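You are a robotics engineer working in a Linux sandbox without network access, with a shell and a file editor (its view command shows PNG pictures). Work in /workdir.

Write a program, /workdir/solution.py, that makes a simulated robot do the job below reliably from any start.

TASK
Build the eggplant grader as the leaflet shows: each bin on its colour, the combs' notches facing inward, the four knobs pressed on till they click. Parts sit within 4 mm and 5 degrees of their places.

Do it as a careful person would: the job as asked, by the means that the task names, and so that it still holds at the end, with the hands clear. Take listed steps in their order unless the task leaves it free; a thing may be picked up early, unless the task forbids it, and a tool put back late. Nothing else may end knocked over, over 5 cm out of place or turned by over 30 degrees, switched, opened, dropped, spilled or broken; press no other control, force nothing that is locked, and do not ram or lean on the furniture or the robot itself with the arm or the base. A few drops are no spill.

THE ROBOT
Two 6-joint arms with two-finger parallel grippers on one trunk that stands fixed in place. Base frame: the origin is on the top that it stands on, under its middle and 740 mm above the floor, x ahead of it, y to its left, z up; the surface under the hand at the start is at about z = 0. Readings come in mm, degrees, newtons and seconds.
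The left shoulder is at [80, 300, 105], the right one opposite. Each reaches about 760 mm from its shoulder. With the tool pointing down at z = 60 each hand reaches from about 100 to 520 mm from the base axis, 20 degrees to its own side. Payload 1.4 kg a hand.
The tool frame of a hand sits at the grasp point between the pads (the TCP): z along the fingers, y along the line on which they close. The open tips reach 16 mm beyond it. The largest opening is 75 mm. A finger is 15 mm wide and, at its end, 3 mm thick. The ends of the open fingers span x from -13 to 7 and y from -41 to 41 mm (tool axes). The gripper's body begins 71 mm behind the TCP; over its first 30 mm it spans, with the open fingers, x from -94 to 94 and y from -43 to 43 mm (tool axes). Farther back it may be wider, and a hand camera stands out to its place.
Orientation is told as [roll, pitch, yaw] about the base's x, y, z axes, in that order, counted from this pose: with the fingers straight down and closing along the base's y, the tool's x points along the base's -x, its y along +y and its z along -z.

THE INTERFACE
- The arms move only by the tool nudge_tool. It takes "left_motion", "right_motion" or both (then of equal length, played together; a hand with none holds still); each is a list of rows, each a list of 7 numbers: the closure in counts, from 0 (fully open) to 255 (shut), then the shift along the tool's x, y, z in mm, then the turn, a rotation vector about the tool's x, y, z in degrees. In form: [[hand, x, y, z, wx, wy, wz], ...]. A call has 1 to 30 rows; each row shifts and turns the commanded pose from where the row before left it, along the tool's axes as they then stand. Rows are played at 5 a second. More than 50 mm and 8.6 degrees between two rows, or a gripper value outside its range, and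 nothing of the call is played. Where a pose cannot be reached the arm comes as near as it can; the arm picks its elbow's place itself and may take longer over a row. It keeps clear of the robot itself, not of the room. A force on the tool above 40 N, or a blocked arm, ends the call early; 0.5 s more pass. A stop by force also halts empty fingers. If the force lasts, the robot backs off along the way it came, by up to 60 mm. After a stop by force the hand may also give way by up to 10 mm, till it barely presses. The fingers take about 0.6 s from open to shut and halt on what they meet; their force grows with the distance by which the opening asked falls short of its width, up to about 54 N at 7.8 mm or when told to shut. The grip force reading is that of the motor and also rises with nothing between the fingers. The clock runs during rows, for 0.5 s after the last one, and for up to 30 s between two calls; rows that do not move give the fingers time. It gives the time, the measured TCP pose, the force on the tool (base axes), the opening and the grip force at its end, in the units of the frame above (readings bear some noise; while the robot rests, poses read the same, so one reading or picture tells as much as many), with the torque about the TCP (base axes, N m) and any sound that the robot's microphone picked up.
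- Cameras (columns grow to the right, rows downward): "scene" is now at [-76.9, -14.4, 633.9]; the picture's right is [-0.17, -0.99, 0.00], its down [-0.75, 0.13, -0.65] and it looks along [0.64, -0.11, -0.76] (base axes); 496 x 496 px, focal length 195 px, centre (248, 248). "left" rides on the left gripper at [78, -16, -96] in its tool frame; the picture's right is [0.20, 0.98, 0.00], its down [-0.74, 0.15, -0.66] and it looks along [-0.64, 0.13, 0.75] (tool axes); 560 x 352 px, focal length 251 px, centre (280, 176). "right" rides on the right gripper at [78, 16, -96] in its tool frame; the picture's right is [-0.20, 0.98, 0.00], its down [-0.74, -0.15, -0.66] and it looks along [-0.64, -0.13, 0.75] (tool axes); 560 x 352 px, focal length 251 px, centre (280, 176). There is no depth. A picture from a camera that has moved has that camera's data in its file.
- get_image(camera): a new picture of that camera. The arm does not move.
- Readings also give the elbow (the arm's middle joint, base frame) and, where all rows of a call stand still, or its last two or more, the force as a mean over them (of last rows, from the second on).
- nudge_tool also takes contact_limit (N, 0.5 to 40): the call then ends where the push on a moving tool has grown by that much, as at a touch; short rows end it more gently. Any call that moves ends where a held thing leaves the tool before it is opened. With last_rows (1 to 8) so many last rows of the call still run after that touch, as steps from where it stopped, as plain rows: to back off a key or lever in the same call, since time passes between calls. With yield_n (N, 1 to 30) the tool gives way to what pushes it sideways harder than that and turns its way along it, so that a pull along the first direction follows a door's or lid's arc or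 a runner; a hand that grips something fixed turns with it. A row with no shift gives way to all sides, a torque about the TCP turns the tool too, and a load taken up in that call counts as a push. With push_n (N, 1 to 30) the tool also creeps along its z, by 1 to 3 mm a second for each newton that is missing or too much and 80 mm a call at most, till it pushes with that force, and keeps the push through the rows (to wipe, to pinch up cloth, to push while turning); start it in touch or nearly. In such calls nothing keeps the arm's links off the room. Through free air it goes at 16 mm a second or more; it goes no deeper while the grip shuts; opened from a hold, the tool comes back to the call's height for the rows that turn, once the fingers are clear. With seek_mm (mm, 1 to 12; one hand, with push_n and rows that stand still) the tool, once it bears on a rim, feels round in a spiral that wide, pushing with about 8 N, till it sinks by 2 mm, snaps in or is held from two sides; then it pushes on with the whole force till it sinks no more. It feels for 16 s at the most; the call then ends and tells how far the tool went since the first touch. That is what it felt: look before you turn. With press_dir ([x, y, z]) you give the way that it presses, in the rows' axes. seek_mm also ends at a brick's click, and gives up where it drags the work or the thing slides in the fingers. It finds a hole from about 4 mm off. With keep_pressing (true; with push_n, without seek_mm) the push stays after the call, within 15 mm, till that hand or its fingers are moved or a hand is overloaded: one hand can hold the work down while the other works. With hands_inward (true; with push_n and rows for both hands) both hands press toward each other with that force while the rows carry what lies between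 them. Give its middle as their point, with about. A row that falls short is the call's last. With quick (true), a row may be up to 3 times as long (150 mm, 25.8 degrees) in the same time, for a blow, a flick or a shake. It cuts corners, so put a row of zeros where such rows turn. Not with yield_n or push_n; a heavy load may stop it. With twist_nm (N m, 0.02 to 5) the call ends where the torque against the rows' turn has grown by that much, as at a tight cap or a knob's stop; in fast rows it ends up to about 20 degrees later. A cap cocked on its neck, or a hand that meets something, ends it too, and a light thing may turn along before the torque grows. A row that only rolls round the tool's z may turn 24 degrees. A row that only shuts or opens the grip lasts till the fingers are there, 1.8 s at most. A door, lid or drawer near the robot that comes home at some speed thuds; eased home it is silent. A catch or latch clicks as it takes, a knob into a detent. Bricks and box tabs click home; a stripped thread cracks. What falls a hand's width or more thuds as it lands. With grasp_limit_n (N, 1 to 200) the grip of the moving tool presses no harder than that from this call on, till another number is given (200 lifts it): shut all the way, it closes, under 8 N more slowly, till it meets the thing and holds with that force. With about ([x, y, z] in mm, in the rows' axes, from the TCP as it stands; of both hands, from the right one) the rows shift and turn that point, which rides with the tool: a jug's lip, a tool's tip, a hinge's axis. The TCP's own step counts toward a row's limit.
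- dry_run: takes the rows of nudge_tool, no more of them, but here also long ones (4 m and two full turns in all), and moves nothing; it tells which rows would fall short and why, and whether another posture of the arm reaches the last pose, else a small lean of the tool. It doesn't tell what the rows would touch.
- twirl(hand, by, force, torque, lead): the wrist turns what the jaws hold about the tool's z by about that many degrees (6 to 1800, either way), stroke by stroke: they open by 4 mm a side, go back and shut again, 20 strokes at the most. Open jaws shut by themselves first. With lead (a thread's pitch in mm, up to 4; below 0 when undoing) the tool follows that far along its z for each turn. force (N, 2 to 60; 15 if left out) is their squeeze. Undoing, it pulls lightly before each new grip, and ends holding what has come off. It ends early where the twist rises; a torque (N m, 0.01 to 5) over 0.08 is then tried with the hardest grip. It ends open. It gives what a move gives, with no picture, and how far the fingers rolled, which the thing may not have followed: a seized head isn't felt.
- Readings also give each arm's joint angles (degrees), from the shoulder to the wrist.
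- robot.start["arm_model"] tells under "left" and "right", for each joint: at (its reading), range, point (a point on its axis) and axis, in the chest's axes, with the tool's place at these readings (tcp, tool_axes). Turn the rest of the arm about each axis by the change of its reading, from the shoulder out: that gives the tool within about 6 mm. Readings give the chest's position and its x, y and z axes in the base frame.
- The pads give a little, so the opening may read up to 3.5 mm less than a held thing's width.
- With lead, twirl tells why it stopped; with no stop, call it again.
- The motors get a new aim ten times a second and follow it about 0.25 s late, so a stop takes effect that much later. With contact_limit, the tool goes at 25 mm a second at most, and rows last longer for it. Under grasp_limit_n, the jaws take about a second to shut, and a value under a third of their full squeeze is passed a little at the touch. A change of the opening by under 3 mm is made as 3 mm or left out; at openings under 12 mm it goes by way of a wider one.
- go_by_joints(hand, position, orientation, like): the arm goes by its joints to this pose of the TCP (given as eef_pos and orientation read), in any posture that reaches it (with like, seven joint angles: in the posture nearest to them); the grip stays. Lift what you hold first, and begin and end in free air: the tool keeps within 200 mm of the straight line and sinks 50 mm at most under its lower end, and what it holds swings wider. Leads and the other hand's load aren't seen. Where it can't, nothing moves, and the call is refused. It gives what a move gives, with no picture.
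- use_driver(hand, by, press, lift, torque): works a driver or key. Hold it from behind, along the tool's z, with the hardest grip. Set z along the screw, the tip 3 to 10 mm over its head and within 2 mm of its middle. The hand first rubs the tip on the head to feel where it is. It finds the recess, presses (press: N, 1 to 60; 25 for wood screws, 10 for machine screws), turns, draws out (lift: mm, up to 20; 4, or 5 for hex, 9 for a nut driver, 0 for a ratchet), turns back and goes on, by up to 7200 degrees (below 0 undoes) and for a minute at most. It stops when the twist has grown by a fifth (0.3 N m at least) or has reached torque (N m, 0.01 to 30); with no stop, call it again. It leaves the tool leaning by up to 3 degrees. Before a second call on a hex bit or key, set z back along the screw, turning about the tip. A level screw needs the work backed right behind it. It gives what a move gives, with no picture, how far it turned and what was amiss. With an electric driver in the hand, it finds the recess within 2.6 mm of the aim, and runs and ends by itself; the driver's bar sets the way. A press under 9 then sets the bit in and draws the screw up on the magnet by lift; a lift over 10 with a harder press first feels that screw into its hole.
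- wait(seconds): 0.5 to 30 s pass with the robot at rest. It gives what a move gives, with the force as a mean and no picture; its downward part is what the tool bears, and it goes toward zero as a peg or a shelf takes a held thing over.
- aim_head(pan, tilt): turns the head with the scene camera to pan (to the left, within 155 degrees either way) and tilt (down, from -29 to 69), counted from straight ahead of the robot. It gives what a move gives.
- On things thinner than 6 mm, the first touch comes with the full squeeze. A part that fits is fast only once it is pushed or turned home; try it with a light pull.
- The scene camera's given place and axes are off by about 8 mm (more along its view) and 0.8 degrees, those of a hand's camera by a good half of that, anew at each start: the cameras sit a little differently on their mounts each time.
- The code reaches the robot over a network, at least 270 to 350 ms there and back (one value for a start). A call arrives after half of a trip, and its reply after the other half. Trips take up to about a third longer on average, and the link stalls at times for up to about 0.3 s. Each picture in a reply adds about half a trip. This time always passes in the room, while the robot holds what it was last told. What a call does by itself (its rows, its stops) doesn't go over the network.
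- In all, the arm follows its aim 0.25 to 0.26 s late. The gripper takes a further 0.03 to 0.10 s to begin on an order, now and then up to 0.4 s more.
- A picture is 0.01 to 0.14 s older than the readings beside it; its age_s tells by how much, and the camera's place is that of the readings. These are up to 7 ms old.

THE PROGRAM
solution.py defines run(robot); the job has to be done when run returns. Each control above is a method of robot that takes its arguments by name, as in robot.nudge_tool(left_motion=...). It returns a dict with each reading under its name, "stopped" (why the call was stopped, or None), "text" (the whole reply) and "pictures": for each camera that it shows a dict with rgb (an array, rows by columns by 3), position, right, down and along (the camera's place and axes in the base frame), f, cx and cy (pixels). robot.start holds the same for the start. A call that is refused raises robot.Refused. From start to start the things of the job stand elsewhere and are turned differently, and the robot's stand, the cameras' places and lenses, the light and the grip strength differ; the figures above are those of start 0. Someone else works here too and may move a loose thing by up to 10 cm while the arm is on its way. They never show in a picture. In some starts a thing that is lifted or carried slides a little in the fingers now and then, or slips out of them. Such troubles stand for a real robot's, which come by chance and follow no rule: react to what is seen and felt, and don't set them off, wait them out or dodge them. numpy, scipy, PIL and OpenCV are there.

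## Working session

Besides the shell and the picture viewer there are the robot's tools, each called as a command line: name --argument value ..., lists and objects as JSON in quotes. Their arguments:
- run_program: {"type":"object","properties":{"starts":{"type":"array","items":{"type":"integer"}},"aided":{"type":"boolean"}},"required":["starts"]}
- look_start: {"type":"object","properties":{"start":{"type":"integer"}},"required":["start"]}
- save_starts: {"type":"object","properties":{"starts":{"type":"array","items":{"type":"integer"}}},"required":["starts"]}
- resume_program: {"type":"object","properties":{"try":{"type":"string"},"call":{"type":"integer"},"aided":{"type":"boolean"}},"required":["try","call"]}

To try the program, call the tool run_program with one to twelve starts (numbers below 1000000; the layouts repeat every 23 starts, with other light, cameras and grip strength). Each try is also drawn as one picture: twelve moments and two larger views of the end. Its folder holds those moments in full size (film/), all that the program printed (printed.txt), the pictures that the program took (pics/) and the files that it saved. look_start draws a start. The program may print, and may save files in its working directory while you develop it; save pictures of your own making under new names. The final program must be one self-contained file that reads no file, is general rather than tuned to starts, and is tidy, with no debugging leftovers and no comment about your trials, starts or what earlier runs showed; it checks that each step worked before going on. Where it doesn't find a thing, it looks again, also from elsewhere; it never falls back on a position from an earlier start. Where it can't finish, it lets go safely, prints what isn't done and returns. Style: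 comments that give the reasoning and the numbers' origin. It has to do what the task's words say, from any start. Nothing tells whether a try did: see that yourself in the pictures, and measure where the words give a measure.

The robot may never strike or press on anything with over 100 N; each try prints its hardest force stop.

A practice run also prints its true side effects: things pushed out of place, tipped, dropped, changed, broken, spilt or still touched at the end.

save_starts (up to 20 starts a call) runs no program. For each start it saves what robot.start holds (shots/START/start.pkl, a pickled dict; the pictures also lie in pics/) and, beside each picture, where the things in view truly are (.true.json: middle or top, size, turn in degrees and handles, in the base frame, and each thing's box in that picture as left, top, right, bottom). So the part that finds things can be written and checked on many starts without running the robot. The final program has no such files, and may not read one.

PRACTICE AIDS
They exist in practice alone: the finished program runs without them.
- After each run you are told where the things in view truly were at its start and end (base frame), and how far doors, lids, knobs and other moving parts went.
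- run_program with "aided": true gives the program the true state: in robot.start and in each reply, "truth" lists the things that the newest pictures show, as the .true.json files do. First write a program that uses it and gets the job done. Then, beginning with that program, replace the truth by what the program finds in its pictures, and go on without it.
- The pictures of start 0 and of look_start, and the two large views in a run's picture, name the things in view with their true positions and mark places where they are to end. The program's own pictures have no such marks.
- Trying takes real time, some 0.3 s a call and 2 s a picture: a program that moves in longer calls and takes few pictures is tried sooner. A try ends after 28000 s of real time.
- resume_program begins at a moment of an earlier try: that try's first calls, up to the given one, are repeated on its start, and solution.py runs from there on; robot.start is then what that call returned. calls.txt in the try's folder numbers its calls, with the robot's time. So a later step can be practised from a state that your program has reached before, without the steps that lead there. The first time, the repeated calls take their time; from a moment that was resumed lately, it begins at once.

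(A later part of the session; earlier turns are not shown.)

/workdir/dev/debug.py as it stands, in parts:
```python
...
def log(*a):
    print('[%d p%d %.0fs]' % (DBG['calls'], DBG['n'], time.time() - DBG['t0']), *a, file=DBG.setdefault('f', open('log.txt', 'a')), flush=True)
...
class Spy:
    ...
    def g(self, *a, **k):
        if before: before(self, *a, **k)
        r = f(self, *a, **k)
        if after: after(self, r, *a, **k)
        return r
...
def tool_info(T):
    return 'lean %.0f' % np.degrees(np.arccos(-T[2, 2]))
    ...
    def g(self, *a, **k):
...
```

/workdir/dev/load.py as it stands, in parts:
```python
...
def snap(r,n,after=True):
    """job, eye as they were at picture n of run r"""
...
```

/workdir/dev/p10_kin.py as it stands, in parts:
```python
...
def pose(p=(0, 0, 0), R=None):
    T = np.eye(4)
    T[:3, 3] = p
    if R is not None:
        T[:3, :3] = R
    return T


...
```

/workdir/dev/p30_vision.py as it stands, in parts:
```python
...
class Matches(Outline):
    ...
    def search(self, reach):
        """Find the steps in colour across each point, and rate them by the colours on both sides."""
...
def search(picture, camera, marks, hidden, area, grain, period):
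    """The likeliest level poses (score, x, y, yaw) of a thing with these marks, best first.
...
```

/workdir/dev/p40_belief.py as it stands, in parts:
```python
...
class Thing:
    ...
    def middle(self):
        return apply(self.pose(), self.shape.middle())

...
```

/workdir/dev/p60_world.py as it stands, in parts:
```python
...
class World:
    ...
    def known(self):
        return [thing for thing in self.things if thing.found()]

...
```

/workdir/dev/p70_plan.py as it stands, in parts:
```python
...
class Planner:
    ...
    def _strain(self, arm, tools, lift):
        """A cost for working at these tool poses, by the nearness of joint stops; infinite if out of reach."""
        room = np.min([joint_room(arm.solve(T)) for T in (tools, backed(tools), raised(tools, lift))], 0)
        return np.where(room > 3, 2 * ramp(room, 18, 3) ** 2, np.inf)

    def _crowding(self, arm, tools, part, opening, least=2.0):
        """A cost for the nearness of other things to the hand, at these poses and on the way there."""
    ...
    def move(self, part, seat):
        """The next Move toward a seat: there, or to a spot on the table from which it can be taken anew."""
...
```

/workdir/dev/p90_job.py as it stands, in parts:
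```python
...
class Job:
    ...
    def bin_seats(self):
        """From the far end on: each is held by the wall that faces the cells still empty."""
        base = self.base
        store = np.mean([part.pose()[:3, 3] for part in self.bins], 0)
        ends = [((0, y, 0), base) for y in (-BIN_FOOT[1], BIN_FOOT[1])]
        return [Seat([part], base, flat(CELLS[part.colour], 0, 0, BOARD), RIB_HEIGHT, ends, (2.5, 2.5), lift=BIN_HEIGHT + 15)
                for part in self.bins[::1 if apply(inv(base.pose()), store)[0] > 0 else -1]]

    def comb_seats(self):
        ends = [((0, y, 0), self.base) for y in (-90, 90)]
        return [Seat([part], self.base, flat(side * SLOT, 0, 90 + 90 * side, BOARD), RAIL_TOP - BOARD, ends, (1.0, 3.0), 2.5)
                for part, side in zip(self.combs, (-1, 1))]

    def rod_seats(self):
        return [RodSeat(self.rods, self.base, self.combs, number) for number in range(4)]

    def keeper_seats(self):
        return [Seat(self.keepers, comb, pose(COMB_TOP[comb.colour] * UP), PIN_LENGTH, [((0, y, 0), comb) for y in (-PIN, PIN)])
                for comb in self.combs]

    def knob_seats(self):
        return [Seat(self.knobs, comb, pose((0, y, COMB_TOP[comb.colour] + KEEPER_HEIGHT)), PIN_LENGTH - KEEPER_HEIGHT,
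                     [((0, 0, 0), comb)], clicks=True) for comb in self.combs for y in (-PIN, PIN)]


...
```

```bash
cd /workdir && cat dev/p50_arm.py dev/p40_belief.py
```

```text
# ---------------------------------------------------------------------------
# An arm: where its tool truly is, and how to get it somewhere
# ---------------------------------------------------------------------------

# The true joint angles differ from the read ones (degrees; from pictures of a known board) by
JOINT_OFFSET = [2.0, 2.0, 2.0, 3.0, 2.5, 3.0]        # a fixed amount,
SAG = np.array([0, 0.06, 0.16, 0.15, 0.4, 0.4])      # this much for each N m of weight,
DRIFT = np.array([0.15, 0.15, 0.2, 0.25, 0.2, 0.25])  # a rest that changes with the posture,
PLAY = np.array([0.12, 0.03, 0.03, 0.04, 0.06, 0.08])  # and backlash, anew after each move.
LINK_MASSES = (1.4, 1.0, 0.5, 0.9)                   # kg: upper arm, forearm, wrist, hand
FRICTION_LAG = [0.2, 0.35, 0.35, 0.4, 0.3, 0.3]      # degrees that a joint trails its command
MOST_LEAD = np.array([0.5, 0.6, 0.7, 1.0, 0.8, 1.0])  # degrees that may be learnt on top of that
STIFFNESS = np.radians([80, 80, 80, 10, 10, 10])     # N m a degree, from pressing on the table
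PUSH_STEP = 2.5                                      # N a row: the joints keep pace with each other
SLIP = np.array([1, 0.1, 1, 0.2, 1, 0.2])            # a held thing slides along the pads (tool axes)
PIVOT = np.array([0.2, 0.05, 0.2, 0.2, 1.5, 0.2])    # but a light touch only turns it between them


class Mishap(Exception):
    """A step did not go as planned."""


def weight_moments(hand, q):
    """Moment of the arm's own weight about each joint (N m)."""
    T, points, axes = chain(hand, q)
    centres = [points[1:3].mean(0), points[2:4].mean(0), points[3], apply(T, (-44, 0, -110))]
    moments = np.zeros(6)
    for centre, mass, last in zip(centres, LINK_MASSES, (1, 2, 3, 5)):
        about = np.cross(centre - points, -9.81e-3 * mass * UP)
        moments[:last + 1] += (about * axes).sum(1)[:last + 1]
    return moments


class Arm:
    """Joint angles are the true ones unless they are called read."""

    def __init__(self, robot, belief, hand, on_reply):
        self.robot, self.belief, self.name, self.on_reply = robot, belief, hand, on_reply
        self.picture = Picture(robot.start["pictures"][hand])
        self.command = read_pose(robot.start, hand)
        self.command_known = False
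        self.given_mount = inv(self.command) @ self.picture.camera
        self.read = read_joints(robot.start, hand)
        self.closure = 0
        self.held, self.held_width = None, 0.0
        self.offset = belief.add(JOINT_OFFSET)
        self.sag = belief.add(0.6 * SAG + 0.03)
        self.foot = belief.add([4, 4, 5, 0.8, 0.8, 0])
        self.drift = belief.add(DRIFT)
        self.play = belief.add(PLAY)
        self.tool = belief.add([0.7, 0.7, 1.5, 0.15, 0.15, 0.15])
        self.mount = belief.add([3, 3, 6, 0.5, 0.5, 0.5])        # as the interface tells
        self.lead = np.zeros(6)                                  # what the command needs on top
        self.lag = np.array(FRICTION_LAG)
        self.lift = self.lifting = 0.0                           # upward force of the fingers: wanted, commanded
        self.note(robot.start)

    # --- where it is

    def note(self, reading):
        self._note_pose(read_pose(reading, self.name), read_joints(reading, self.name))
        self.width = reading[self.name + "_width"]
        self.force = np.array(reading[self.name + "_wrist_force"], float)

    def note_picture(self, picture):
        self.picture = picture
        self._note_pose(picture.camera @ inv(self.given_mount), self.read)

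    def _note_pose(self, T, otherwise):
        read = ik(self.name, T)                                  # finer than the angles' own reading
        if np.isnan(read).any():
            read = otherwise
        moved = np.abs(read - self.read).max()
        if moved > 0.2:
            self.belief.fade(self.drift, np.exp(-(moved / 40) ** 1.5), DRIFT)
            self.belief.fade(self.play, np.exp(-moved), PLAY)
            if self.held:
                self.held.loosen(SLIP * min(0.08 + 0.02 * moved, 0.6))
        self.read, self.moments = read, weight_moments(self.name, read)

    def error(self, x, moments):
        return x[self.offset] + x[self.drift] + x[self.play] + (SAG + x[self.sag]) * moments

    def joints(self, x=None):
        return self.read + self.error(self.belief.x if x is None else x, self.moments)

    def flange(self, x=None):
        return twist((self.belief.x if x is None else x)[self.tool])

    def root(self, x=None):
        axis = pose(ARM_AXIS[self.name])
        return axis @ twist((self.belief.x if x is None else x)[self.foot]) @ inv(axis)

    def pose(self, x=None):
        return self.root(x) @ fk(self.name, self.joints(x)) @ self.flange(x)

    def chain(self, q):
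        """As chain(), with all that is known about this arm."""
        root, (T, points, axes) = self.root(), chain(self.name, q)
        return root @ T @ self.flange(), apply(root, points), axes @ root[:3, :3].T

    def lens(self, x=None):
        """The camera in the tool's axes."""
        return self.given_mount @ twist((self.belief.x if x is None else x)[self.mount])

    def camera(self, x=None):
        return self.pose(x) @ self.lens(x)

    def used(self):
        return np.r_[self.offset, self.sag, self.foot, self.drift, self.play, self.tool, self.mount]

    def shake(self, share=1.0):
        self.belief.loosen(self.drift, share * DRIFT)

    def solve(self, T):
        return ik(self.name, inv(self.root()) @ T @ inv(self.flange()))

    def gripping(self):
        return self.width > self.held_width / 2

    def opening(self):
        return round(4 * float(self.width)) / 4

    @contextmanager
    def imagined_at(self, q):
        """For as long as this lasts, believe that the joints are at q."""
        read, self.read = self.read, self.read + q - self.joints()
        try:
            yield
        finally:
            self.read = read

    def balls(self):
        """Balls that cover the arm as it stands, in the base frame: links first, fingers last."""
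        hand = hand_balls(self.name, self.opening())
        return np.r_[link_balls(*self.chain(self.joints())[1:]),
                     np.c_[apply(self.pose(), hand[:, :3]), hand[:, 3]]]

    # --- moving

    def _send(self, rows, **options):
        """Play rows; false if they were cut short, when the command is where the tool stopped."""
        for first in range(0, len(rows), 30):
            reply = self.robot.nudge_tool(**{self.name + "_motion": rows[first:first + 30]}, **options)
            self.on_reply(reply)
            cut_short = reply["stopped"] or "out of reach" in reply["text"]
            if cut_short:
                self.command, self.command_known = read_pose(reply, self.name), False
            if self.held and not self.gripping():
                raise Mishap(f"the {self.held.name} slipped out")
            if cut_short:
                return False
        return True

    def _row(self, step=np.eye(4)):
        return [self.closure] + untwist(step).tolist()

    def _giving(self, q):
        """Degrees by which the joints give under the force of the fingers."""
        T, points, axes = chain(self.name, q)
        return (np.cross(apply(T, PINCH * UP) - points, self.lifting * UP) * axes).sum(1) / 1000 / STIFFNESS

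    def _follow(self, path, **options):
        """Lead the joints along a path, ahead of it by what friction and load hold them back."""
        rows, before = [], self.joints()
        for q in path:
            read = q - self.error(self.belief.x, weight_moments(self.name, q))
            way = np.tanh((q - before) / 0.1)
            before = np.clip(before, q - 0.5, q + 0.5)
            self.lifting += np.clip(self.lift - self.lifting, -PUSH_STEP, PUSH_STEP)
            start, self.command = self.command, fk(self.name, read + self.lead + self.lag * way + self._giving(q))
            shift, angle = gap(start, self.command)
            count = int(max(shift / 45, angle / 8)) + 1          # a row may have 50 mm and 8.6 degrees
            poses = [blend(start, self.command, k / count) for k in range(count + 1)]
            rows += [self._row(inv(a) @ b) for a, b in zip(poses, poses[1:])]
        return self._send(rows + [self._row()] * 2, **options), read - self.read, way

    def _learn(self, short, way):
        """Free joints need under a degree.  If they seem to need more, the command is not what it is taken for:
        steps add up their rounding, and the robot cuts small ones short near its body without a word."""
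        self.command_known &= np.abs(short).max() < 1.5 and (np.abs(self.lead + 0.45 * short) < MOST_LEAD).all()
        short = np.clip(short, -1, 1)
        self.lead = np.clip(self.lead + 0.45 * short, -MOST_LEAD, MOST_LEAD)
        self.lag = np.clip(self.lag + 0.1 * short * way, 0.1, 0.5)

    def _fix_command(self):
        """Rows are steps from the command, so it has to be known; go_by_joints sets it outright."""
        T = fk(self.name, self.read + self._giving(self.read))
        angles = Rotation.from_matrix(T[:3, :3] @ DOWN).as_euler("xyz", degrees=True)
        with suppress(self.robot.Refused):
            self.on_reply(self.robot.go_by_joints(hand=self.name, position=T[:3, 3].tolist(), orientation=angles.tolist()))
            self.command, self.command_known, self.lead = T, True, np.zeros(6)

    def run_through(self, corners):
        """Go along straight lines in joint space, through free air.  False if it does not get there."""
        if not self.command_known:
            self._fix_command()
        path, start = [], self.joints()
        for end in corners:
            # Gently off and gently to rest, so that the arm doesn't cut corners or shake its load
            count = int(np.ceil(1.4 * max(sweep(self.name, start, end) / 36, np.abs(end - start).max() / 7)))
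            shares = 0.5 - 0.5 * np.cos(np.pi * np.arange(1, count + 2) / (count + 1))
            path += [start + s * (end - start) for s in shares]
            start = end
        done, short, way = self._follow(path)
        if done:
            self._learn(short, way)
        return done and np.abs(short).max() < 2

    def go(self, T, step=10.0, free=True, **options):
        """Take the tool straight to T, by step mm a row.  Unless free, it may be held back."""
        start = self.pose()
        shift, angle = gap(start, T)
        count = int(max(shift / step, angle * 4 / step, abs(self.lift - self.lifting) / PUSH_STEP)) + 1
        path = self.solve(np.array([blend(start, T, k / count) for k in range(1, count + 1)]))
        if joint_room(path).min() < -3:
            return False
        done, short, way = self._follow(path, **options)
        if done and free:
            self._learn(short, way)
        return done

    def settle(self, T, within, tries=4):
        """Go to T, and again while friction leaves the tool farther off than within.  Gives how far (mm)."""
        for _ in range(tries):
            done = self.go(T)
            shift, angle = gap(self.pose(), T)
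            if not done or max(shift, 1.5 * angle) < within:
                break
        return shift

    def open_to(self, opening):
        closure = int(round(255 * (1 - opening / FULL_OPENING)))
        if closure != self.closure:
            self.closure = closure
            self._send([self._row()] * 3)


def sweep(hand, a, b):
    """About how far the tool, or what it holds, goes between two sets of joint angles (mm)."""
    T = fk(hand, np.linspace(a, b, 6))
    return sum(shift + 1.5 * angle for shift, angle in map(gap, T, T[1:]))


# ---------------------------------------------------------------------------
# What is believed: one Kalman filter over the arms' errors and the things' poses
# ---------------------------------------------------------------------------

class Belief:
    """Mean x and covariance P.  Functions of x come with the entries that they use."""

    def __init__(self):
        self.x, self.P = np.zeros(0), np.zeros((0, 0))

    def add(self, spread):
        block = len(self.x) + np.arange(len(spread))
        self.x = np.r_[self.x, np.zeros(len(spread))]
        self.P = block_diag(self.P, np.diag(np.square(spread)))
        return block

    def loosen(self, block, spread):
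        self.P[block, block] += np.square(spread)

    def fade(self, block, keep, spread):
        """Forget all but a share of what is known beyond the block's usual spread."""
        self.x[block] *= keep
        self.P[block] *= keep
        self.P[:, block] *= keep
        self.loosen(block, np.sqrt(1 - keep ** 2) * np.asarray(spread))

    def slopes(self, function, used):
        def of_used(values):
            x = self.x.copy()
            x[used] = values
            return function(x)

        A = np.zeros((len(function(self.x)), len(self.x)))
        A[:, used] = jacobian(of_used, self.x[used])
        return A

    def covariance(self, function, used):
        A = self.slopes(function, used)
        return A @ self.P @ A.T

    def directions(self, function, used):
        """Columns D such that x + D w, with w of unit spread, covers all that function can tell."""
        A = self.slopes(function, used)
        values, vectors = np.linalg.eigh(A @ self.P @ A.T)
        return self.P @ A.T @ vectors[:, values > 1e-5] / np.sqrt(values[values > 1e-5])

    def take(self, D, w, cov):
        self.x = self.x + D @ w
        self.P = self.P - D @ (np.eye(len(w)) - cov) @ D.T

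    def require(self, function, used):
        """Learn that function(x) is 0, give or take 1."""
        D = self.directions(function, used)
        w = np.zeros(D.shape[1])
        for _ in range(3):
            J = jacobian(lambda v: function(self.x + D @ v), w)
            H = J.T @ J + np.eye(len(w))
            w = w - np.linalg.solve(H, J.T @ function(self.x + D @ w) + w)
        self.take(D, w, np.linalg.inv(H))


def spread(across, up, tilt, yaw):
    """Spreads of a pose (mm, degrees) for a parent whose z is up."""
    return np.array([across, across, up, tilt, tilt, yaw], float)


def difference(A, B):
    """Shift and turn from pose B to pose A, along the axes that both are given in."""
    return np.r_[A[:3, 3] - B[:3, 3], rotvec(A[:3, :3] @ B[:3, :3].T)]


class Thing:
    """Something whose pose is believed relative to its parent: a thing, a hand, or the table (None)."""

    def __init__(self, belief, name, shape, grain=4.0, period=180.0, proof=0.55):
        self.belief, self.name, self.shape = belief, name, shape
        self.grain, self.period = grain, period      # step of a search for it; its yaw's period
        self.proof = proof                           # the share of its edges that makes sure of it
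        self.block = belief.add(np.zeros(6))
        self.parent = self.anchor = None
        self.last_pose = None                        # where it was when it was lost
        self.give = np.zeros(6)                      # how far it may move at a light touch
        self.seen = False                            # whether the newest picture showed it there
        self.missed = False                          # whether a picture showed that it is not there
        self.confirmed = False                       # whether a hand's camera has shown it there
        self.viewpoints = []                         # from where it was seen lately, in its axes

    def found(self):
        return self.anchor is not None and (not isinstance(self.parent, Thing) or self.parent.found())

    def forget(self):
        if self.found():
            self.last_pose = self.pose()
        self.parent = self.anchor = None
        self.confirmed = self.missed = False

    def root(self):
        """What it lies on, or that lies on, down to the table."""
        return self.parent.root() if isinstance(self.parent, Thing) else self

    def relative(self, x=None):
        v = (self.belief.x if x is None else x)[self.block]
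        return pose(self.anchor[:3, 3] + v[:3], turn(v[3:]) @ self.anchor[:3, :3])

    def pose(self, x=None):
        return self.parent.pose(x) @ self.relative(x) if self.parent else self.relative(x)

    def middle(self):
        return apply(self.pose(), self.shape.middle())

    def used(self):
        return np.r_[self.block, self.parent.used()] if self.parent else self.block

    def put(self, parent, T, unsure):
        self.parent, self.anchor, self.viewpoints = parent, T, []
        self.belief.fade(self.block, 0.0, unsure)

    def attach(self, parent, turned=np.eye(4)):
        """Change the parent (and the own axes, for ones that look alike), keeping what is known."""
        def relative(x):
            return (inv(parent.pose(x)) if parent else np.eye(4)) @ self.pose(x) @ turned

        belief, anchor = self.belief, relative(self.belief.x)
        F = np.eye(len(belief.x))
        F[self.block] = belief.slopes(lambda x: difference(relative(x), anchor), uses(self, parent))
        belief.P = F @ belief.P @ F.T
        belief.x[self.block] = 0
        self.parent, self.anchor, self.viewpoints = parent, anchor, []

    def loosen(self, unsure):
        """It may have moved by that much along its parent's axes.  In a hand it turns about the pinch."""
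        moves = np.diag(unsure).astype(float)
        if isinstance(self.parent, Arm):
            moves[3:, :3] = np.cross(np.radians(moves[3:, 3:]), self.relative()[:3, 3] - PINCH * UP)
        self.belief.P[np.ix_(self.block, self.block)] += moves.T @ moves

    def rests_at(self, place, play):
        """Learn that it has sunk into a place on its parent, where it has so many mm of play."""
        def off(x):
            T = self.relative(x)
            return np.r_[(T - place)[:3, 3] / [play, play, 0.15], (T - place)[2, :2] / np.radians(0.1)]

        if self.relative()[:2, 1] @ place[:2, 1] < 0:          # one end looks like the other
            place = place @ flat(0, 0, 180)
        self.belief.require(off, self.block)


class Part(Thing):
    """A thing that is to be built in."""

    def __init__(self, belief, name, shape, grips, colour=None, topples=False, **search):
        super().__init__(belief, name, shape, **search)
        self.grips, self.colour = grips, colour
        # How it may lie after a fall, in its own axes' terms: upright, or on its side with x up
        self.faces = np.array([np.eye(3)] + [rot("z", yaw) @ rot("y", -90) for yaw in (0, 180) * topples])
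        self.fallen = False                          # whether it lies where it may be in the way
        self.failures = []                           # the Moves that went wrong, or None where there was none

    def toppled(self):
        return len(self.faces) > 1 and self.pose()[2, 2] < 0.7


def uses(*owners):
    return np.unique(np.concatenate([owner.used() for owner in owners if owner]))


class Head:
    """The scene camera."""

    name = "scene"

    def __init__(self, belief, start):
        self.belief = belief
        self.picture = Picture(start["pictures"]["scene"])
        self.mount = belief.add([6, 6, 9, 0.8, 0.8, 0.8])          # as the interface tells
        self.play = belief.add(np.zeros(6))
        self.trunk = belief.add([6, 6, 0, 0, 0, 2.5])              # the arms' frame is a little off the head's

    def note_picture(self, picture):
        self.picture = picture

    def camera(self, x=None):
        x = self.belief.x if x is None else x
        return twist(x[self.trunk]) @ self.picture.camera @ twist(x[self.mount] + x[self.play])

    def used(self):
        return np.r_[self.mount, self.play, self.trunk]

    def shake(self, share=1.0):
        self.belief.fade(self.play, 0.0, share * np.array([1, 1, 1, 0.2, 0.2, 0.2]))
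```

```bash
cd /workdir && grep -n "def knob_shape" -A22 dev/p25_parts.py; grep -n "def keeper_shape" -A16 dev/p25_parts.py; sed -n 1,60p dev/p25_parts.py; cat kl.sh lg.sh st.sh; cat dev/ed.py; ls runs | tr '\n' ' '
```

```text
225:def knob_shape():
226-    shape = Shape()
227-    shape.post(0, 0, (0, KNOB_SHOULDER), KNOB_RADIUS, "red")
228-    shape.solid(np.r_[ring((0, 0, KNOB_SHOULDER), KNOB_RADIUS), ring((0, 0, KNOB_HEIGHT), 7)], "red")
229-    for z in (0, KNOB_SHOULDER):
230-        shape.line(ring((0, 0, z), 1.02 * KNOB_RADIUS, 12), closed=True)
231-    shape.holes.append((0, 0, 0))
232-    shape.marks = [("red", (5, 13), 3 * p, 16 * p) for p in ring((0, 0, 0), 1, 8)]
233-    return shape
234-
235-
236-def leaflet_shape():
237-    """A sheet of 420 x 300 on a wedge of 60 degrees; the origin is the middle of its lower edge."""
238-    def at(y, up):
239-        return np.array([0.5 * up, y, 0.866 * up])
240-
241-    shape = Shape()
242-    shape.solid([p for y in (-210, 210) for p in (at(y, 0), at(y, 300), (150, y, 0))], "white")
243-    shape.line([at(-210, 120), at(-210, 0), at(210, 0), at(210, 120)])
244-    pairs = [(at(y, 12), (-12, y, 0)) for y in np.linspace(-190, 190, 6)]
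245-    pairs += [(at(k * 196, up), at(k * 224, up)) for up in (12, 25) for k in (-1, 1)]
246-    # Its eight drawings tell it from the foot of a wall.
247-    pairs += [(at(y, up + 55), at(y, up)) for y in (-152, -50, 50, 152) for up in (55, 183)]
208:def keeper_shape():
209-    shape = Shape()
210-    shape.block((-8, 8), (-104, 104), (0, KEEPER_HEIGHT), "black")
211-    shape.rectangle((-8, 8), (-104, 104), 0)
212-    for y in (-PIN, PIN):              # a hole looks like a darker disc
213-        shape.solid(np.r_[ring((0, y, KEEPER_HEIGHT), 3.55), ring((0, y, KEEPER_HEIGHT + 0.1), 3.55)], "robot")
214-        shape.line(ring((0, y, KEEPER_HEIGHT), 3.55), closed=True)
215-        shape.holes += [(0, y, 0), (0, y, KEEPER_HEIGHT)]
216-    shape.mark((-8, 8), (-104, 104), (4, 11), "black", 6, 4)
217-    return shape
218-
219-
220-KNOB_RADIUS = 9.35
221-KNOB_HEIGHT = 18.0
222-KNOB_SHOULDER = 15.8         # where its chamfer begins
223-
224-


# ---------------------------------------------------------------------------
# The robot's body and the parts.  Sizes in mm, measured in close pictures.
# ---------------------------------------------------------------------------

FULL_OPENING = 75.0
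TIP = 16.0                   # the fingers end this far beyond the TCP
PINCH = 9.0                  # and hold best this far beyond it


@lru_cache(maxsize=200)
def gripper_shape(opening):
    """Two fins, straight on the camera's side (+x), and the body."""
    shape = Shape()
    for side in (-1, 1):
        def at(x, out, z):
            return np.array([x, side * (opening / 2 + out), z])

        tip_in, tip_out, tip_back = at(6.1, -0.3, 14.5), at(6.1, 2.6, 14.5), at(-5.4, -0.3, 14.5)
        knee_in, knee_out, knee_back = at(6.2, 1.25, -12.2), at(6.2, 7.3, -12.2), at(-32.2, 1.25, -12.2)
        root_in, root_out, root_back = at(6.4, 3.45, -50), at(6.4, 22.8, -50), at(-94, 3.45, -50)
        shape.solid([tip_in, tip_out, tip_back, knee_in, knee_out, knee_back], "robot")
        shape.solid([knee_in, knee_out, knee_back, root_in, root_out, root_back, at(-94, 3, -42)], "robot")
        shape.box((-94, 7), (root_in[1], root_out[1] + side), (-75, -50), "robot")
        shape.line([root_in, knee_in, tip_in, tip_out, knee_out, 0.1 * knee_out + 0.9 * root_out])
        shape.line([tip_in, tip_back, knee_back])
    shape.box((-94, 12), (-45, 45), (-100, -60), "robot")
    return shape


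@lru_cache(maxsize=200)
def hand_balls(hand, opening):
    """Balls (x, y, z, radius; tool axes) that cover the hand.  Points on the fingers come last."""
    side = 1 if hand == "right" else -1
    balls = [(88, 16 * side, -108, 27), (55, 12 * side, -112, 14), (30, 9 * side, -112, 14),
             (5, 6 * side, -112, 14), (-44, 0, -112, 36), (-44, 0, -148, 36), (-84, 0, -102, 22)]
    balls += [(x, y, -75, 26) for x in (-76, -44, -12) for y in (-24, 24)]
    balls += [(x, k * (opening / 2 + out), -60, 15) for x, out in ((-5, 12), (-40, 8), (-80, 2)) for k in (-1, 1)]
    # The fin's edges as (x, outward from the pad, z): closely dotted where it goes between parts
    lower = [(7, 7.5, -12), (6.5, 2.8, TIP), (-6, 2, TIP), (-32, 3, -12), (-15, 6, -12)]
    inner = [(7, 1, -12), (6.5, 0, TIP), (-6, 0, TIP), (-32, 1, -12)]
    upper = [(7, 12, -22), (7, 23, -50), (-40, 13, -42), (-94, 6, -40), (-60, 4, -28), (-40, 3, -18)]
    fin = np.r_[dotted(lower, 5), dotted(inner, 6), dotted(upper, 14)]
    for k in (-1, 1):
        balls += [(x, k * (opening / 2 + out), z, 0) for x, out, z in fin]
    return np.array(balls, float)


LINK_BALLS = 18              # how many balls link_balls gives; the first 7 reach up to the elbow


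def link_balls(points, axes):
    """Balls (..., n, 4) that cover an arm's links, from the foot outward, given its chain."""
    foot, shoulder, elbow, wrist, cross = np.moveaxis(points, -2, 0)[:5]
    bulge = np.cross(unit(wrist - elbow), axes[..., 2, :])      # the forearm is cranked to this side
    motor = -axes[..., 4, :]           # the motor of joint 5 stands out along its axis
    balls = [(foot + 35 * UP, 48), (foot + 100 * UP, 52)]
    balls += [(shoulder + s * (elbow - shoulder), r) for s, r in ((0.2, 38), (0.4, 36), (0.6, 38), (0.8, 44), (1, 52))]
    balls += [(elbow + s * (wrist - elbow) + h * bulge, r) for s, h, r in
#!/bin/bash
# kl.sh RUN START from-call lines : outline of the log
awk -F'[][ ]' -v c=$3 '$2>=c' /workdir/runs/$(printf %03d $1)_start$2/log.txt | grep -E "INSTALL|MISHAP|DROP|LOCATED|AGAINST|CALL| move |guess|held width${5:+|$5}" | sed -E 's/ +/ /g; s/\[ /[/g; s/ \]/]/g; s/ [0-9]+s\]/]/; s/ \| est-true.*//' | cut -c1-130 | head -$4
#!/bin/bash
# lg.sh run from-pattern [max lines] : compact log
f=$(ls -d /workdir/runs/$(printf %03d ${1%%_*})_start${2})/log.txt; shift; shift
sed -n "/${1:-.}/,\$p" $f | grep -Ev "${3:-look|route}" | sed -E 's/ +/ /g; s/\[ /[/g; s/ \]/]/g; s/ [0-9]+s\]/]/; s/True //' | cut -c1-${4:-150} | head -${2:-100}
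#!/bin/bash
# st.sh RUN : mishaps and odd calls of every start of a run
for d in /workdir/runs/$(printf %03d $1)_start*; do echo "== ${d##*/} $(tail -1 $d/printed.txt | cut -c1-80)"; grep -E "MISHAP|CALL|Error|False\]|False,|AGAINST" $d/log.txt | grep -v "heard: snap$" | sed -E 's/ +/ /g; s/ [0-9]+s\]/]/; s/look (left|right|scene) .* MISSED/MISSED/' | awk '{k=$0; sub(/^\[[^]]*\]/,"",k); if (k!=p) print; p=k}' | cut -c1-${3:-170} | head -${2:-12}; done
def sub(f, a, b, n=1):
    f = f if '/' in f else __import__('glob').glob('/workdir/dev/%s*.py' % f)[0]
    s = open(f).read()
    assert s.count(a) >= 1, (f, a)
    open(f, 'w').write(s.replace(a, b) if n == 0 else s.replace(a, b, n))
def cut(f, start, end, new):
    f = __import__('glob').glob('/workdir/dev/%s*.py' % f)[0]
    s = open(f).read(); a = s.index(start); b = s.index(end, a) if end else len(s)
    open(f, 'w').write(s[:a] + new + s[b:])
002_start1 004_start0 005_start0 006_start9 007_start9 008_start0 009_start0 009_start9 010_start0 011_start0 012_start0 013_start0 014_start0 020_start0 021_start0 022_start0 023_start0 024_start1 024_start2 024_start3 025_start2 025_start3 025_start4 025_start5 025_start6 025_start7 025_start8 025_start9 026_start10 026_start11 026_start12 026_start13 026_start14 026_start15 026_start16 026_start17 026_start18 026_start19 026_start20 026_start21 027_start0 027_start22 027_start25 027_start26 027_start28 027_start29 027_start32 027_start34 027_start35 027_start38 027_start41 027_start43 028_start0 028_start12 028_start18 028_start20 029_start46 029_start48 029_start49 029_start51 029_start52 029_start55 029_start56 029_start57 029_start58 029_start61 029_start64 029_start67 
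```

```bash
cd /workdir && ./st.sh 29 2>&1 | cut -c1-220 | awk '{k=$0; sub(/^\[[^]]*\]/,"",k); if (k!=p) print; p=k}' | head -150
```

```text
== 029_start46 calls 1057 pics 328 clicks 2 3231s
[74 p25] MISHAP dropped the yellow bin (travel 0.43)
[212 p69] MISHAP dropped the green comb (lift)
[299 p98] AGAINST right red bin TRUE [32. -1. 32.] z[12.0, 52.0] tilt 0 | est-true [ 0.4 -0.7 0.4] z 12.4 52.4
[319 p104] MISHAP dropped the rod (travel 0.25)
[379 p123] MISHAP dropped the rod (travel 0.55)
[392 p128] MISHAP no way to take the rod to its place
[422 p139] MISHAP dropped the rod (travel 0.30)
[477 p157] MISHAP no way to take the rod to its place
[786 p258] MISHAP dropped the knob (lift)
[892 p288] MISHAP dropped the knob (travel 0.15)
[1054 p328] MISHAP the knob does not go into its place
[1055 p328] MISHAP no room to put the knob down
== 029_start48 calls 5022 pics 1434 clicks 3 12585s
[103 p34] MISHAP dropped the orange bin (travel 0.31)
[336 p110] MISHAP dropped the rod (travel 0.39)
[392 p129] MISHAP dropped the rod (travel 0.54)
[532 p178] MISHAP dropped the keeper bar (lift)
[628 p207] MISHAP dropped the knob (travel 0.16)
[698 p227] MISHAP dropped the knob (travel 0.67)
[719 p234] MISHAP no free way for the right arm
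[974 p314] MISHAP the knob does not go into its place
[5019 p1434] MISHAP no room to put the knob down
[5022 p1434] MISHAP too many tries have failed
== 029_start49 calls 5774 pics 1651 clicks 3 15761s
[208 p69] AGAINST right blue bin TRUE [93. -0.6 32. ] z[12.0, 52.0] tilt 0 | est-true [ 0.5 -0.8 0.1] z 12.0 52.1
[211 p70] AGAINST right blue bin TRUE [93. -0.6 32. ] z[12.0, 52.0] tilt 0 | est-true [ 0.6 -1. 0.1] z 12.0 52.1
[211 p70] SITS [True, True, True, False]
[358 p118] AGAINST right red bin TRUE [32. 0.4 32. ] z[12.0, 52.0] tilt 0 | est-true [-0.4 -1.2 0.4] z 12.3 52.5
[417 p136] MISHAP dropped the rod (lift)
[477 p155] MISHAP dropped the rod (travel 0.34)
[544 p176] CALL nudge_tool stopped in row 8 (left hand): the held thing left the tool; the commanded pose is now the measured one stopped in row 8 (left hand): the held t
[544 p176] MISHAP the rod slipped out
[568 p183] MISHAP dropped the rod (travel 0.45)
[633 p204] MISHAP dropped the keeper bar (travel 0.67)
[777 p246] MISHAP dropped the knob (lift)
[886 p276] MISHAP dropped the knob (travel 0.26)
== 029_start51 DONE [] calls 852 pics 280 clicks 4 2501s
[92 p32] MISHAP dropped the orange bin (travel 0.42)
[168 p57] MISHAP dropped the blue bin (lift)
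[211 p71] AGAINST right orange bin TRUE [-30. 0.5 32. ] z[12.0, 52.0] tilt 0 | est-true [-0.3 -0.2 0.2] z 12.1 52.2
[232 p78] MISHAP dropped the green comb (lift)
[344 p113] MISHAP dropped the rod (travel 0.17)
[405 p132] MISHAP dropped the rod (travel 0.23)
[497 p164] MISHAP dropped the rod (lift)
[566 p187] MISHAP dropped the keeper bar (travel 0.45)
[735 p243] MISHAP dropped the knob (travel 0.17)
== 029_start52 calls 5029 pics 1349 clicks 2 12715s
[185 p63] AGAINST right yellow bin TRUE [-91. 0.6 32. ] z[12.0, 52.0] tilt 0 | est-true [-0.2 0.1 0.1] z 12.1 52.2
[187 p64] AGAINST right red bin TRUE [29. 0.5 32. ] z[12.0, 52.0] tilt 0 | est-true [0.7 0.7 0.1] z 12.0 52.2
[326 p111] MISHAP dropped the rod (travel 0.42)
[425 p143] CALL nudge_tool None heard: thud
[425 p143] MISHAP dropped the rod (travel 0.61)
[487 p164] MISHAP dropped the keeper bar (lift)
[857 p265] MISHAP the keeper bar does not go into its place
[936 p292] MISHAP dropped the knob (travel 0.57)
[994 p310] MISHAP dropped the knob (travel 0.49)
[1003 p314] MISHAP no way to take the knob to its place
[1065 p333] MISHAP dropped the knob (travel 0.39)
[1316 p418] MISHAP the knob does not go into its place
== 029_start55 calls 1220 pics 413 clicks 2 4837s
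[89 p32] MISHAP dropped the blue bin (travel 0.63)
[162 p55] MISHAP dropped the orange bin (lift)
[227 p78] MISHAP dropped the yellow bin (travel 0.16)
[269 p92] MISHAP no way to take the green comb to its place
[421 p139] MISHAP dropped the rod (travel 0.21)
[479 p158] MISHAP dropped the rod (lift)
[541 p177] MISHAP dropped the rod (travel 0.45)
[643 p210] MISHAP dropped the keeper bar (lift)
[842 p277] MISHAP dropped the knob (travel 0.64)
[851 p281] MISHAP no way to take the knob to its place
[871 p288] MISHAP dropped the knob (lift)
[883 p292] MISHAP no way to take the knob to its place
== 029_start56 calls 1029 pics 352 clicks 2 4687s
[69 p25] MISHAP dropped the yellow bin (lift)
[201 p70] AGAINST right yellow bin TRUE [-91. 2. 32.] z[12.0, 52.0] tilt 0 | est-true [-0.2 0.4 0.2] z 12.2 52.3
[204 p71] AGAINST right yellow bin TRUE [-91. 2. 32.] z[12.0, 52.0] tilt 0 | est-true [-0.2 0.2 0.3] z 12.2 52.4
[204 p71] SITS [False, True, True, True]
[347 p120] MISHAP dropped the rod (travel 0.38)
[360 p125] MISHAP no way to take the rod to its place
[467 p160] MISHAP dropped the rod (travel 0.51)
[479 p165] MISHAP no way to take the rod to its place
[613 p210] AGAINST right keeper bar TRUE [-138. -1. 124.] z[117.0, 131.0] tilt 0 | est-true [-0.8 0.5 0.2] z 116.8 131.6
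[712 p238] MISHAP dropped the knob (travel 0.46)
[722 p242] MISHAP no way to take the knob to its place
[829 p273] MISHAP dropped the knob (travel 0.48)
== 029_start57 DONE [] calls 1937 pics 452 clicks 4 4941s
[103 p33] MISHAP dropped the orange bin (travel 0.53)
[154 p50] MISHAP dropped the red bin (travel 0.54)
[225 p73] AGAINST right red bin TRUE [28.6 0.4 32. ] z[12.0, 52.0] tilt 0 | est-true [-0.2 0.8 0.4] z 12.4 52.5
[246 p78] MISHAP dropped the green comb (travel 0.11)
[319 p98] MISHAP dropped the white comb (lift)
[505 p158] MISHAP dropped the rod (travel 0.21)
[616 p194] MISHAP dropped the keeper bar (travel 0.14)
[724 p226] MISHAP dropped the knob (travel 0.33)
[837 p258] MISHAP dropped the knob (travel 0.41)
[1183 p334] MISHAP the knob does not go into its place
[1928 p450] CALL nudge_tool None right hand out of reach, approached as far as the arm can: row 1 (row 1: the arm would meet the other arm; short by 34.0 mm and 8.0 degre
[1929 p450] CALL nudge_tool stopped in row 1 (right hand): the force on the tool passed its limit at 40 N (the readings are from after the stop); the commanded pose is no
== 029_start58 DONE [] calls 947 pics 301 clicks 4 2656s
[170 p58] MISHAP dropped the blue bin (lift)
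[216 p73] AGAINST right blue bin TRUE [94. 0.9 32. ] z[12.0, 52.0] tilt 0 | est-true [ 0.1 -0.3 0. ] z 11.9 52.2
[219 p74] AGAINST right blue bin TRUE [94. 0.9 32. ] z[12.0, 52.0] tilt 0 | est-true [ 0.3 -0.3 0.1] z 12.1 52.2
[219 p74] SITS [True, True, True, False]
[427 p141] MISHAP dropped the rod (travel 0.44)
[574 p189] MISHAP dropped the keeper bar (travel 0.25)
[588 p194] MISHAP no way to take the keeper bar to its place
[610 p201] MISHAP dropped the keeper bar (lift)
[804 p261] MISHAP dropped the knob (lift)
== 029_start61 DONE [] calls 957 pics 303 clicks 4 2765s
[73 p26] MISHAP dropped the knob (travel 0.43)
[84 p30] MISHAP no way to take the knob to its place
[222 p72] MISHAP dropped the red bin (travel 0.20)
[277 p88] MISHAP dropped the blue bin (travel 0.67)
[330 p105] MISHAP dropped the green comb (travel 0.22)
[475 p151] MISHAP dropped the rod (travel 0.11)
[535 p170] MISHAP dropped the rod (lift)
[638 p205] MISHAP dropped the keeper bar (travel 0.29)
[698 p224] AGAINST right keeper bar TRUE [-138.3 0.6 124. ] z[117.0, 131.0] tilt 0 | est-true [-0.8 -0.7 -0.2] z 116.4 131.2
[716 p229] MISHAP dropped the keeper bar (travel 0.48)
== 029_start64 calls 1646 pics 471 clicks 3 4716s
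[168 p56] MISHAP dropped the blue bin (travel 0.28)
[304 p100] MISHAP dropped the rod (lift)
[631 p178] AGAINST right keeper bar TRUE [-136. 1. 139.] z[121.0, 156.0] tilt 6 | est-true [-2.3 -1.4 -0.7] z 122.0 154.6
[631 p178] AGAINST left keeper bar TRUE [-136. 1. 139.] z[121.0, 156.0] tilt 6 | est-true [-2.3 -1.4 -0.7] z 122.0 154.6
[632 p178] SITS [False]
[897 p249] MISHAP dropped the keeper bar (travel 0.49)
[1113 p319] CALL nudge_tool None right hand out of reach, approached as far as the arm can: row 2 (row 2: the arm would meet the robot's body; short by 4.0 mm and 0.0 deg
[1114 p319] MISHAP the hand does not get to the knob
[1175 p339] CALL nudge_tool stopped in row 5 (right hand): the arm was blocked; the commanded pose is now the measured one stops so far: 1 | stopped in row 5 (right hand)
[1176 p339] MISHAP the knob does not click
[1244 p357] CALL nudge_tool None heard: snap | stops so far: 1
[1284 p368] CALL nudge_tool stopped in row 4 (left hand): the arm was blocked (hand on something outside); the commanded pose is now the measured one stops so far: 2 | st
== 029_start67 calls 1171 pics 402 clicks 3 4478s
[69 p26] MISHAP dropped the yellow bin (travel 0.16)
[132 p49] MISHAP dropped the orange bin (travel 0.31)
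[231 p85] AGAINST right yellow bin TRUE [-91. 0. 32.] z[12.0, 52.0] tilt 0 | est-true [-0. 0.2 0.1] z 12.0 52.1
[231 p85] AGAINST right orange bin TRUE [-31. -2. 32.] z[12.0, 52.0] tilt 0 | est-true [0. 0.5 0.2] z 12.1 52.3
[233 p86] AGAINST right orange bin TRUE [-31. -2. 32.] z[12.0, 52.0] tilt 0 | est-true [0.1 0.5 0.2] z 12.1 52.3
[239 p89] SITS [True, False, True, True]
[503 p175] MISHAP dropped the rod (lift)
[571 p197] MISHAP dropped the keeper bar (lift)
[637 p217] MISHAP dropped the keeper bar (travel 0.42)
[646 p221] MISHAP no way to take the keeper bar to its place
[799 p275] MISHAP dropped the knob (travel 0.11)
[811 p279] MISHAP no way to take the knob to its place
```

```bash
cd /workdir && cat dev/load.py | head -60; cat dev/see.py; grep -c "no way" runs/029_start*/log.txt; for s in 46 52 55 56 58 61 67; do echo == $s; grep -B4 "no way" runs/029_start$s/log.txt | grep -E "LOCATED|no way" | sed -E 's/ +/ /g; s/\[ /[/g; s/ \]/]/g; s/ [0-9]+s\]/]/; s/ \| est-true.*//; s/ to its place//' | cut -c1-110 | head -8; done
```

```text
import glob,pickle,json,sys,time
for f in sorted(glob.glob('/workdir/dev/p[0-9]*.py')): exec(compile(open(f).read(),f,'exec'))
OFFLINE=True;exec(open('/workdir/dev/debug.py').read())
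np.set_printoptions(precision=2,suppress=True,linewidth=190)
class Fake:
    class Refused(Exception): pass
    def __init__(s,n): s.start=pickle.load(open(f'/workdir/shots/{n}/start.pkl','rb'))
def truth(n):
    out={}
    for c in ('scene','left','right'):
        for t in json.load(open(f'/workdir/shots/{n}/pics/000_{c}.true.json'))['things']: out[t['name'],tuple(t['centre'])]=t
    return list(out.values())
def run_dir(r): return glob.glob('/workdir/runs/%03d_start%s'%(int(str(r).split('_')[0]),str(r).split('_')[1] if '_' in str(r) else '*'))[0] if not str(r).startswith('/') else r
_J={}
def snap(r,n,after=True):
    """job, eye as they were at picture n of run r"""
    d=run_dir(r);s=pickle.load(open(d+'/snap/%03d.pkl'%n,'rb'))
    if 'j' not in _J: _J['j']=Job(Fake(0))
    j=_J['j'];w=j.world
    f=d+'/snap/%03d_after.pkl'%n
    st=pickle.load(open(f,'rb')) if after and os.path.exists(f) else s['state']
    eye=w.head if s['eye']=='scene' else w.arms[HANDS.index(s['eye'])];eye.picture=Picture(s['pic']);set_state(w,st)
    return j,eye
# see.py run scale n[b][r][@x0,y0,x1,y1] ...   b: belief before the picture, r: raw
exec(open('/workdir/dev/load.py').read())
out=[];sc=float(sys.argv[2])
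for a in sys.argv[3:]:
    a,_,crop=a.partition('@');j,eye=snap(sys.argv[1],int(a.strip('br')),'b' not in a)
    im=cv2.resize(eye.picture.rgb[...,::-1].astype(np.uint8),None,fx=sc,fy=sc,interpolation=cv2.INTER_CUBIC) if 'r' in a else overlay(j.world,eye,sc)
    if crop: c=(np.array(crop.split(','),float)*sc).astype(int);im=im[c[1]:c[3],c[0]:c[2]].copy()
    cv2.putText(im,a+eye.name,(3,14),0,.5,(0,255,255));out.append(im)
cv2.imwrite('/workdir/v/a.png',hcat(out,max(1,2000//out[0].shape[1])))
runs/029_start46/log.txt:3
runs/029_start48/log.txt:0
runs/029_start49/log.txt:0
runs/029_start51/log.txt:0
runs/029_start52/log.txt:7
runs/029_start55/log.txt:20
runs/029_start56/log.txt:23
runs/029_start57/log.txt:0
runs/029_start58/log.txt:1
runs/029_start61/log.txt:1
runs/029_start64/log.txt:0
runs/029_start67/log.txt:21
== 46
[392 p128] LOCATED rod TRUE [-331. 228. 22.] z[16.0, 28.0] tilt 90
[392 p128] MISHAP no way to take the rod
[401 p132] LOCATED rod TRUE [-331. 228. 22.] z[16.0, 28.0] tilt 90
[401 p132] MISHAP no way to take the rod
[477 p157] MISHAP no way to take the rod
== 52
[1003 p314] LOCATED knob TRUE [212.8 101.3 9.] z[-4.0, 22.0] tilt 88
[1003 p314] MISHAP no way to take the knob
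[2851 p829] LOCATED knob 
[2851 p829] MISHAP no way to take the knob
[3155 p928] LOCATED knob 
[3155 p928] MISHAP no way to take the knob
[4029 p1066] LOCATED knob 
[4029 p1066] MISHAP no way to take the knob
== 55
[269 p92] MISHAP no way to take the green comb
[279 p96] LOCATED green comb TRUE [277. -61.8 72.] z[8.0, 137.0] tilt 0
[279 p96] MISHAP no way to take the green comb
[851 p281] LOCATED knob TRUE [172.4 -151. 9.] z[-4.0, 22.0] tilt 88
[851 p281] MISHAP no way to take the knob
[883 p292] LOCATED knob TRUE [-252.1 -232.6 9.] z[-4.0, 22.0] tilt 88
[883 p292] MISHAP no way to take the knob
[916 p303] LOCATED knob TRUE [132.5 -143.3 9.] z[-4.0, 22.0] tilt 88
== 56
[360 p125] LOCATED rod TRUE [-310. 194. 22.] z[16.0, 28.0] tilt 90
[360 p125] MISHAP no way to take the rod
[442 p153] MISHAP no way to take the rod
[479 p165] LOCATED rod TRUE [-325. 172. 18.] z[12.0, 24.0] tilt 90
[479 p165] MISHAP no way to take the rod
[722 p242] LOCATED knob TRUE [-61. -129. 9.] z[-4.0, 22.0] tilt 88
[722 p242] MISHAP no way to take the knob
[840 p277] LOCATED knob TRUE [-95. 175. 9.] z[-1.0, 20.0] tilt 90
== 58
[588 p194] LOCATED keeper bar TRUE [-412.1 142.7 8.] z[0.0, 16.0] tilt 90
[588 p194] MISHAP no way to take the keeper bar
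== 61
[84 p30] LOCATED knob TRUE [306.9 203.1 9.] z[0.0, 19.0] tilt 0
[84 p30] MISHAP no way to take the knob
== 67
[646 p221] LOCATED keeper bar TRUE [-355. -62. 8.] z[0.0, 16.0] tilt 90
[646 p221] MISHAP no way to take the keeper bar
[656 p225] LOCATED keeper bar TRUE [-355. -62. 8.] z[0.0, 16.0] tilt 90
[656 p225] MISHAP no way to take the keeper bar
[664 p229] LOCATED keeper bar TRUE [-355. -62. 8.] z[0.0, 16.0] tilt 90
[664 p229] MISHAP no way to take the keeper bar
[674 p233] LOCATED keeper bar TRUE [-355. -62. 8.] z[0.0, 16.0] tilt 90
[674 p233] MISHAP no way to take the keeper bar
```

```bash
cd /workdir && cat > dev/t_noway.py <<'EOF'
# t_noway.py [diag] : all 'no way' states of run 29
exec(open('/workdir/dev/load.py').read())
cases=[]
for d in sorted(glob.glob('/workdir/runs/029_start*')):
    L=open(d+'/log.txt').read().split('\n');seen=[]
    for i,l in enumerate(L):
        if 'no way' in l:
            ins=[x for x in L[:i] if 'INSTALL' in x][-1]
            m=re.search(r'INSTALL (.*?) \[(.*?)\] -> \[(.*?)\]',ins);p=np.array(m[2].split(),float)
            if any(np.linalg.norm(p-q)<10 for q in seen): continue
            seen.append(p);cases.append(('29_'+d.split('start')[1],int(re.search(r' p(\d+) ',l)[1]),m[1],p,np.array(m[3].split(),float)))
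sel=sys.argv[2] if len(sys.argv)>2 else ''
for r,n,name,p,to in cases:
    if sel not in name: continue
    j,eye=snap(r,n);w=j.world;pl=j.planner
    part=min((t for t in w.known() if t.name==name),key=lambda t:np.linalg.norm(t.pose()[:3,3]-p));part.failures=[]
    seats=[s for s in j.bin_seats()+j.comb_seats()+j.rod_seats()+j.keeper_seats()+j.knob_seats() if part in s.parts]
    seat=min(seats,key=lambda s:np.linalg.norm(s.pose()[:3,3]-to));T=part.pose();g=part.grips
    out='%s p%d %s at %s up %s:'%(r,n,name,part.middle().round(),T[:3,2].round(2))
    if sys.argv[1]=='diag':
        for arm in w.arms:
            s=pl._strain(arm,T@g.poses,35);ok=np.isfinite(s)&((T@g.poses)[:,2,2]<-0.3)
            out+=' %s reach %d'%(arm.name,ok.sum())
            if ok.any(): out+=' free %s'%[int(np.isfinite(pl._crowding(arm,T@g.poses[ok],part,g.wide,l)).sum()) for l in (2,-4,-99)]
    else:
        for k in range(4):
            t=time.time();m=pl.move(part,seat)
            if m: break
            part.failures.append(None)
        out+=' none x%d'%len(part.failures)+(' %s cost %.1f %s up %.2f %s/%s'%(m.arm.name,m.cost,'direct' if m.seat is seat else m.seat.T[:3,3].round(),m.seat.pose()[2,2],tool_info(T@m.grasp),tool_info(m.seat.pose()@m.alike@m.grasp)) if m else '')+' %.0fs'%(time.time()-t)
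    print(out,flush=True)
EOF
OMP_NUM_THREADS=1 python3 dev/t_noway.py diag
```

```text
29_46 p128 rod at [562. 212.  22.] up [-0. -0.  1.]: left reach 1178 free [0, 782, 1154] right reach 32 free [0, 7, 7]
29_46 p132 rod at [551. 231.  18.] up [-0.  0.  1.]: left reach 1228 free [0, 1067, 1195] right reach 30 free [0, 6, 6]
29_52 p314 knob at [ 401. -328.   10.] up [-0.72  0.7   0.01]: left reach 31 free [0, 0, 0] right reach 100 free [2, 4, 17]
29_55 p92 green comb at [262. 282.  73.] up [-0.  0.  1.]: left reach 43 free [42, 43, 43] right reach 0
29_55 p281 knob at [354. 179.  10.] up [-0.9   0.43  0.  ]: left reach 93 free [7, 9, 16] right reach 60 free [0, 0, 0]
29_55 p292 knob at [ 443. -246.    9.] up [1.   0.04 0.02]: left reach 0 right reach 16 free [12, 12, 12]
29_55 p303 knob at [347. 139.   9.] up [-1.    0.09  0.01]: left reach 91 free [0, 1, 16] right reach 168 free [0, 0, 9]
29_55 p331 knob at [351. 187.   9.] up [-0.96  0.27  0.04]: left reach 85 free [6, 8, 16] right reach 91 free [0, 0, 0]
29_56 p125 rod at [551. 199.  22.] up [ 0.   -0.01  1.  ]: left reach 1107 free [1, 927, 1061] right reach 87 free [0, 8, 58]
29_56 p153 rod at [530. 215.  18.] up [-0. -0.  1.]: left reach 1222 free [44, 1090, 1143] right reach 93 free [0, 15, 56]
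29_56 p242 knob at [222. -45.  11.] up [ 0.14 -0.99  0.03]: left reach 18 free [0, 0, 14] right reach 108 free [0, 0, 24]
29_56 p277 knob at [529. -16.  10.] up [-0.68  0.73  0.02]: left reach 122 free [0, 0, 10] right reach 87 free [0, 0, 0]
29_58 p194 keeper bar at [400. 326.   9.] up [ 0.39 -0.92 -0.01]: left reach 42 free [37, 38, 39] right reach 0
29_61 p30 knob at [ 613. -408.   11.] up [-0.03  0.05  1.  ]: left reach 0 right reach 98 free [0, 0, 34]
29_67 p221 keeper bar at [293. 246.   9.] up [ 0.15 -0.99  0.  ]: left reach 44 free [19, 44, 44] right reach 4 free [0, 0, 0]
29_67 p279 knob at [ 115. -114.    9.] up [-0.37  0.93 -0.  ]: left reach 124 free [6, 8, 12] right reach 39 free [19, 21, 25]
29_67 p319 knob at [ 199. -122.    9.] up [ 0.83 -0.56  0.02]: left reach 16 free [4, 6, 12] right reach 104 free [12, 16, 38]
```

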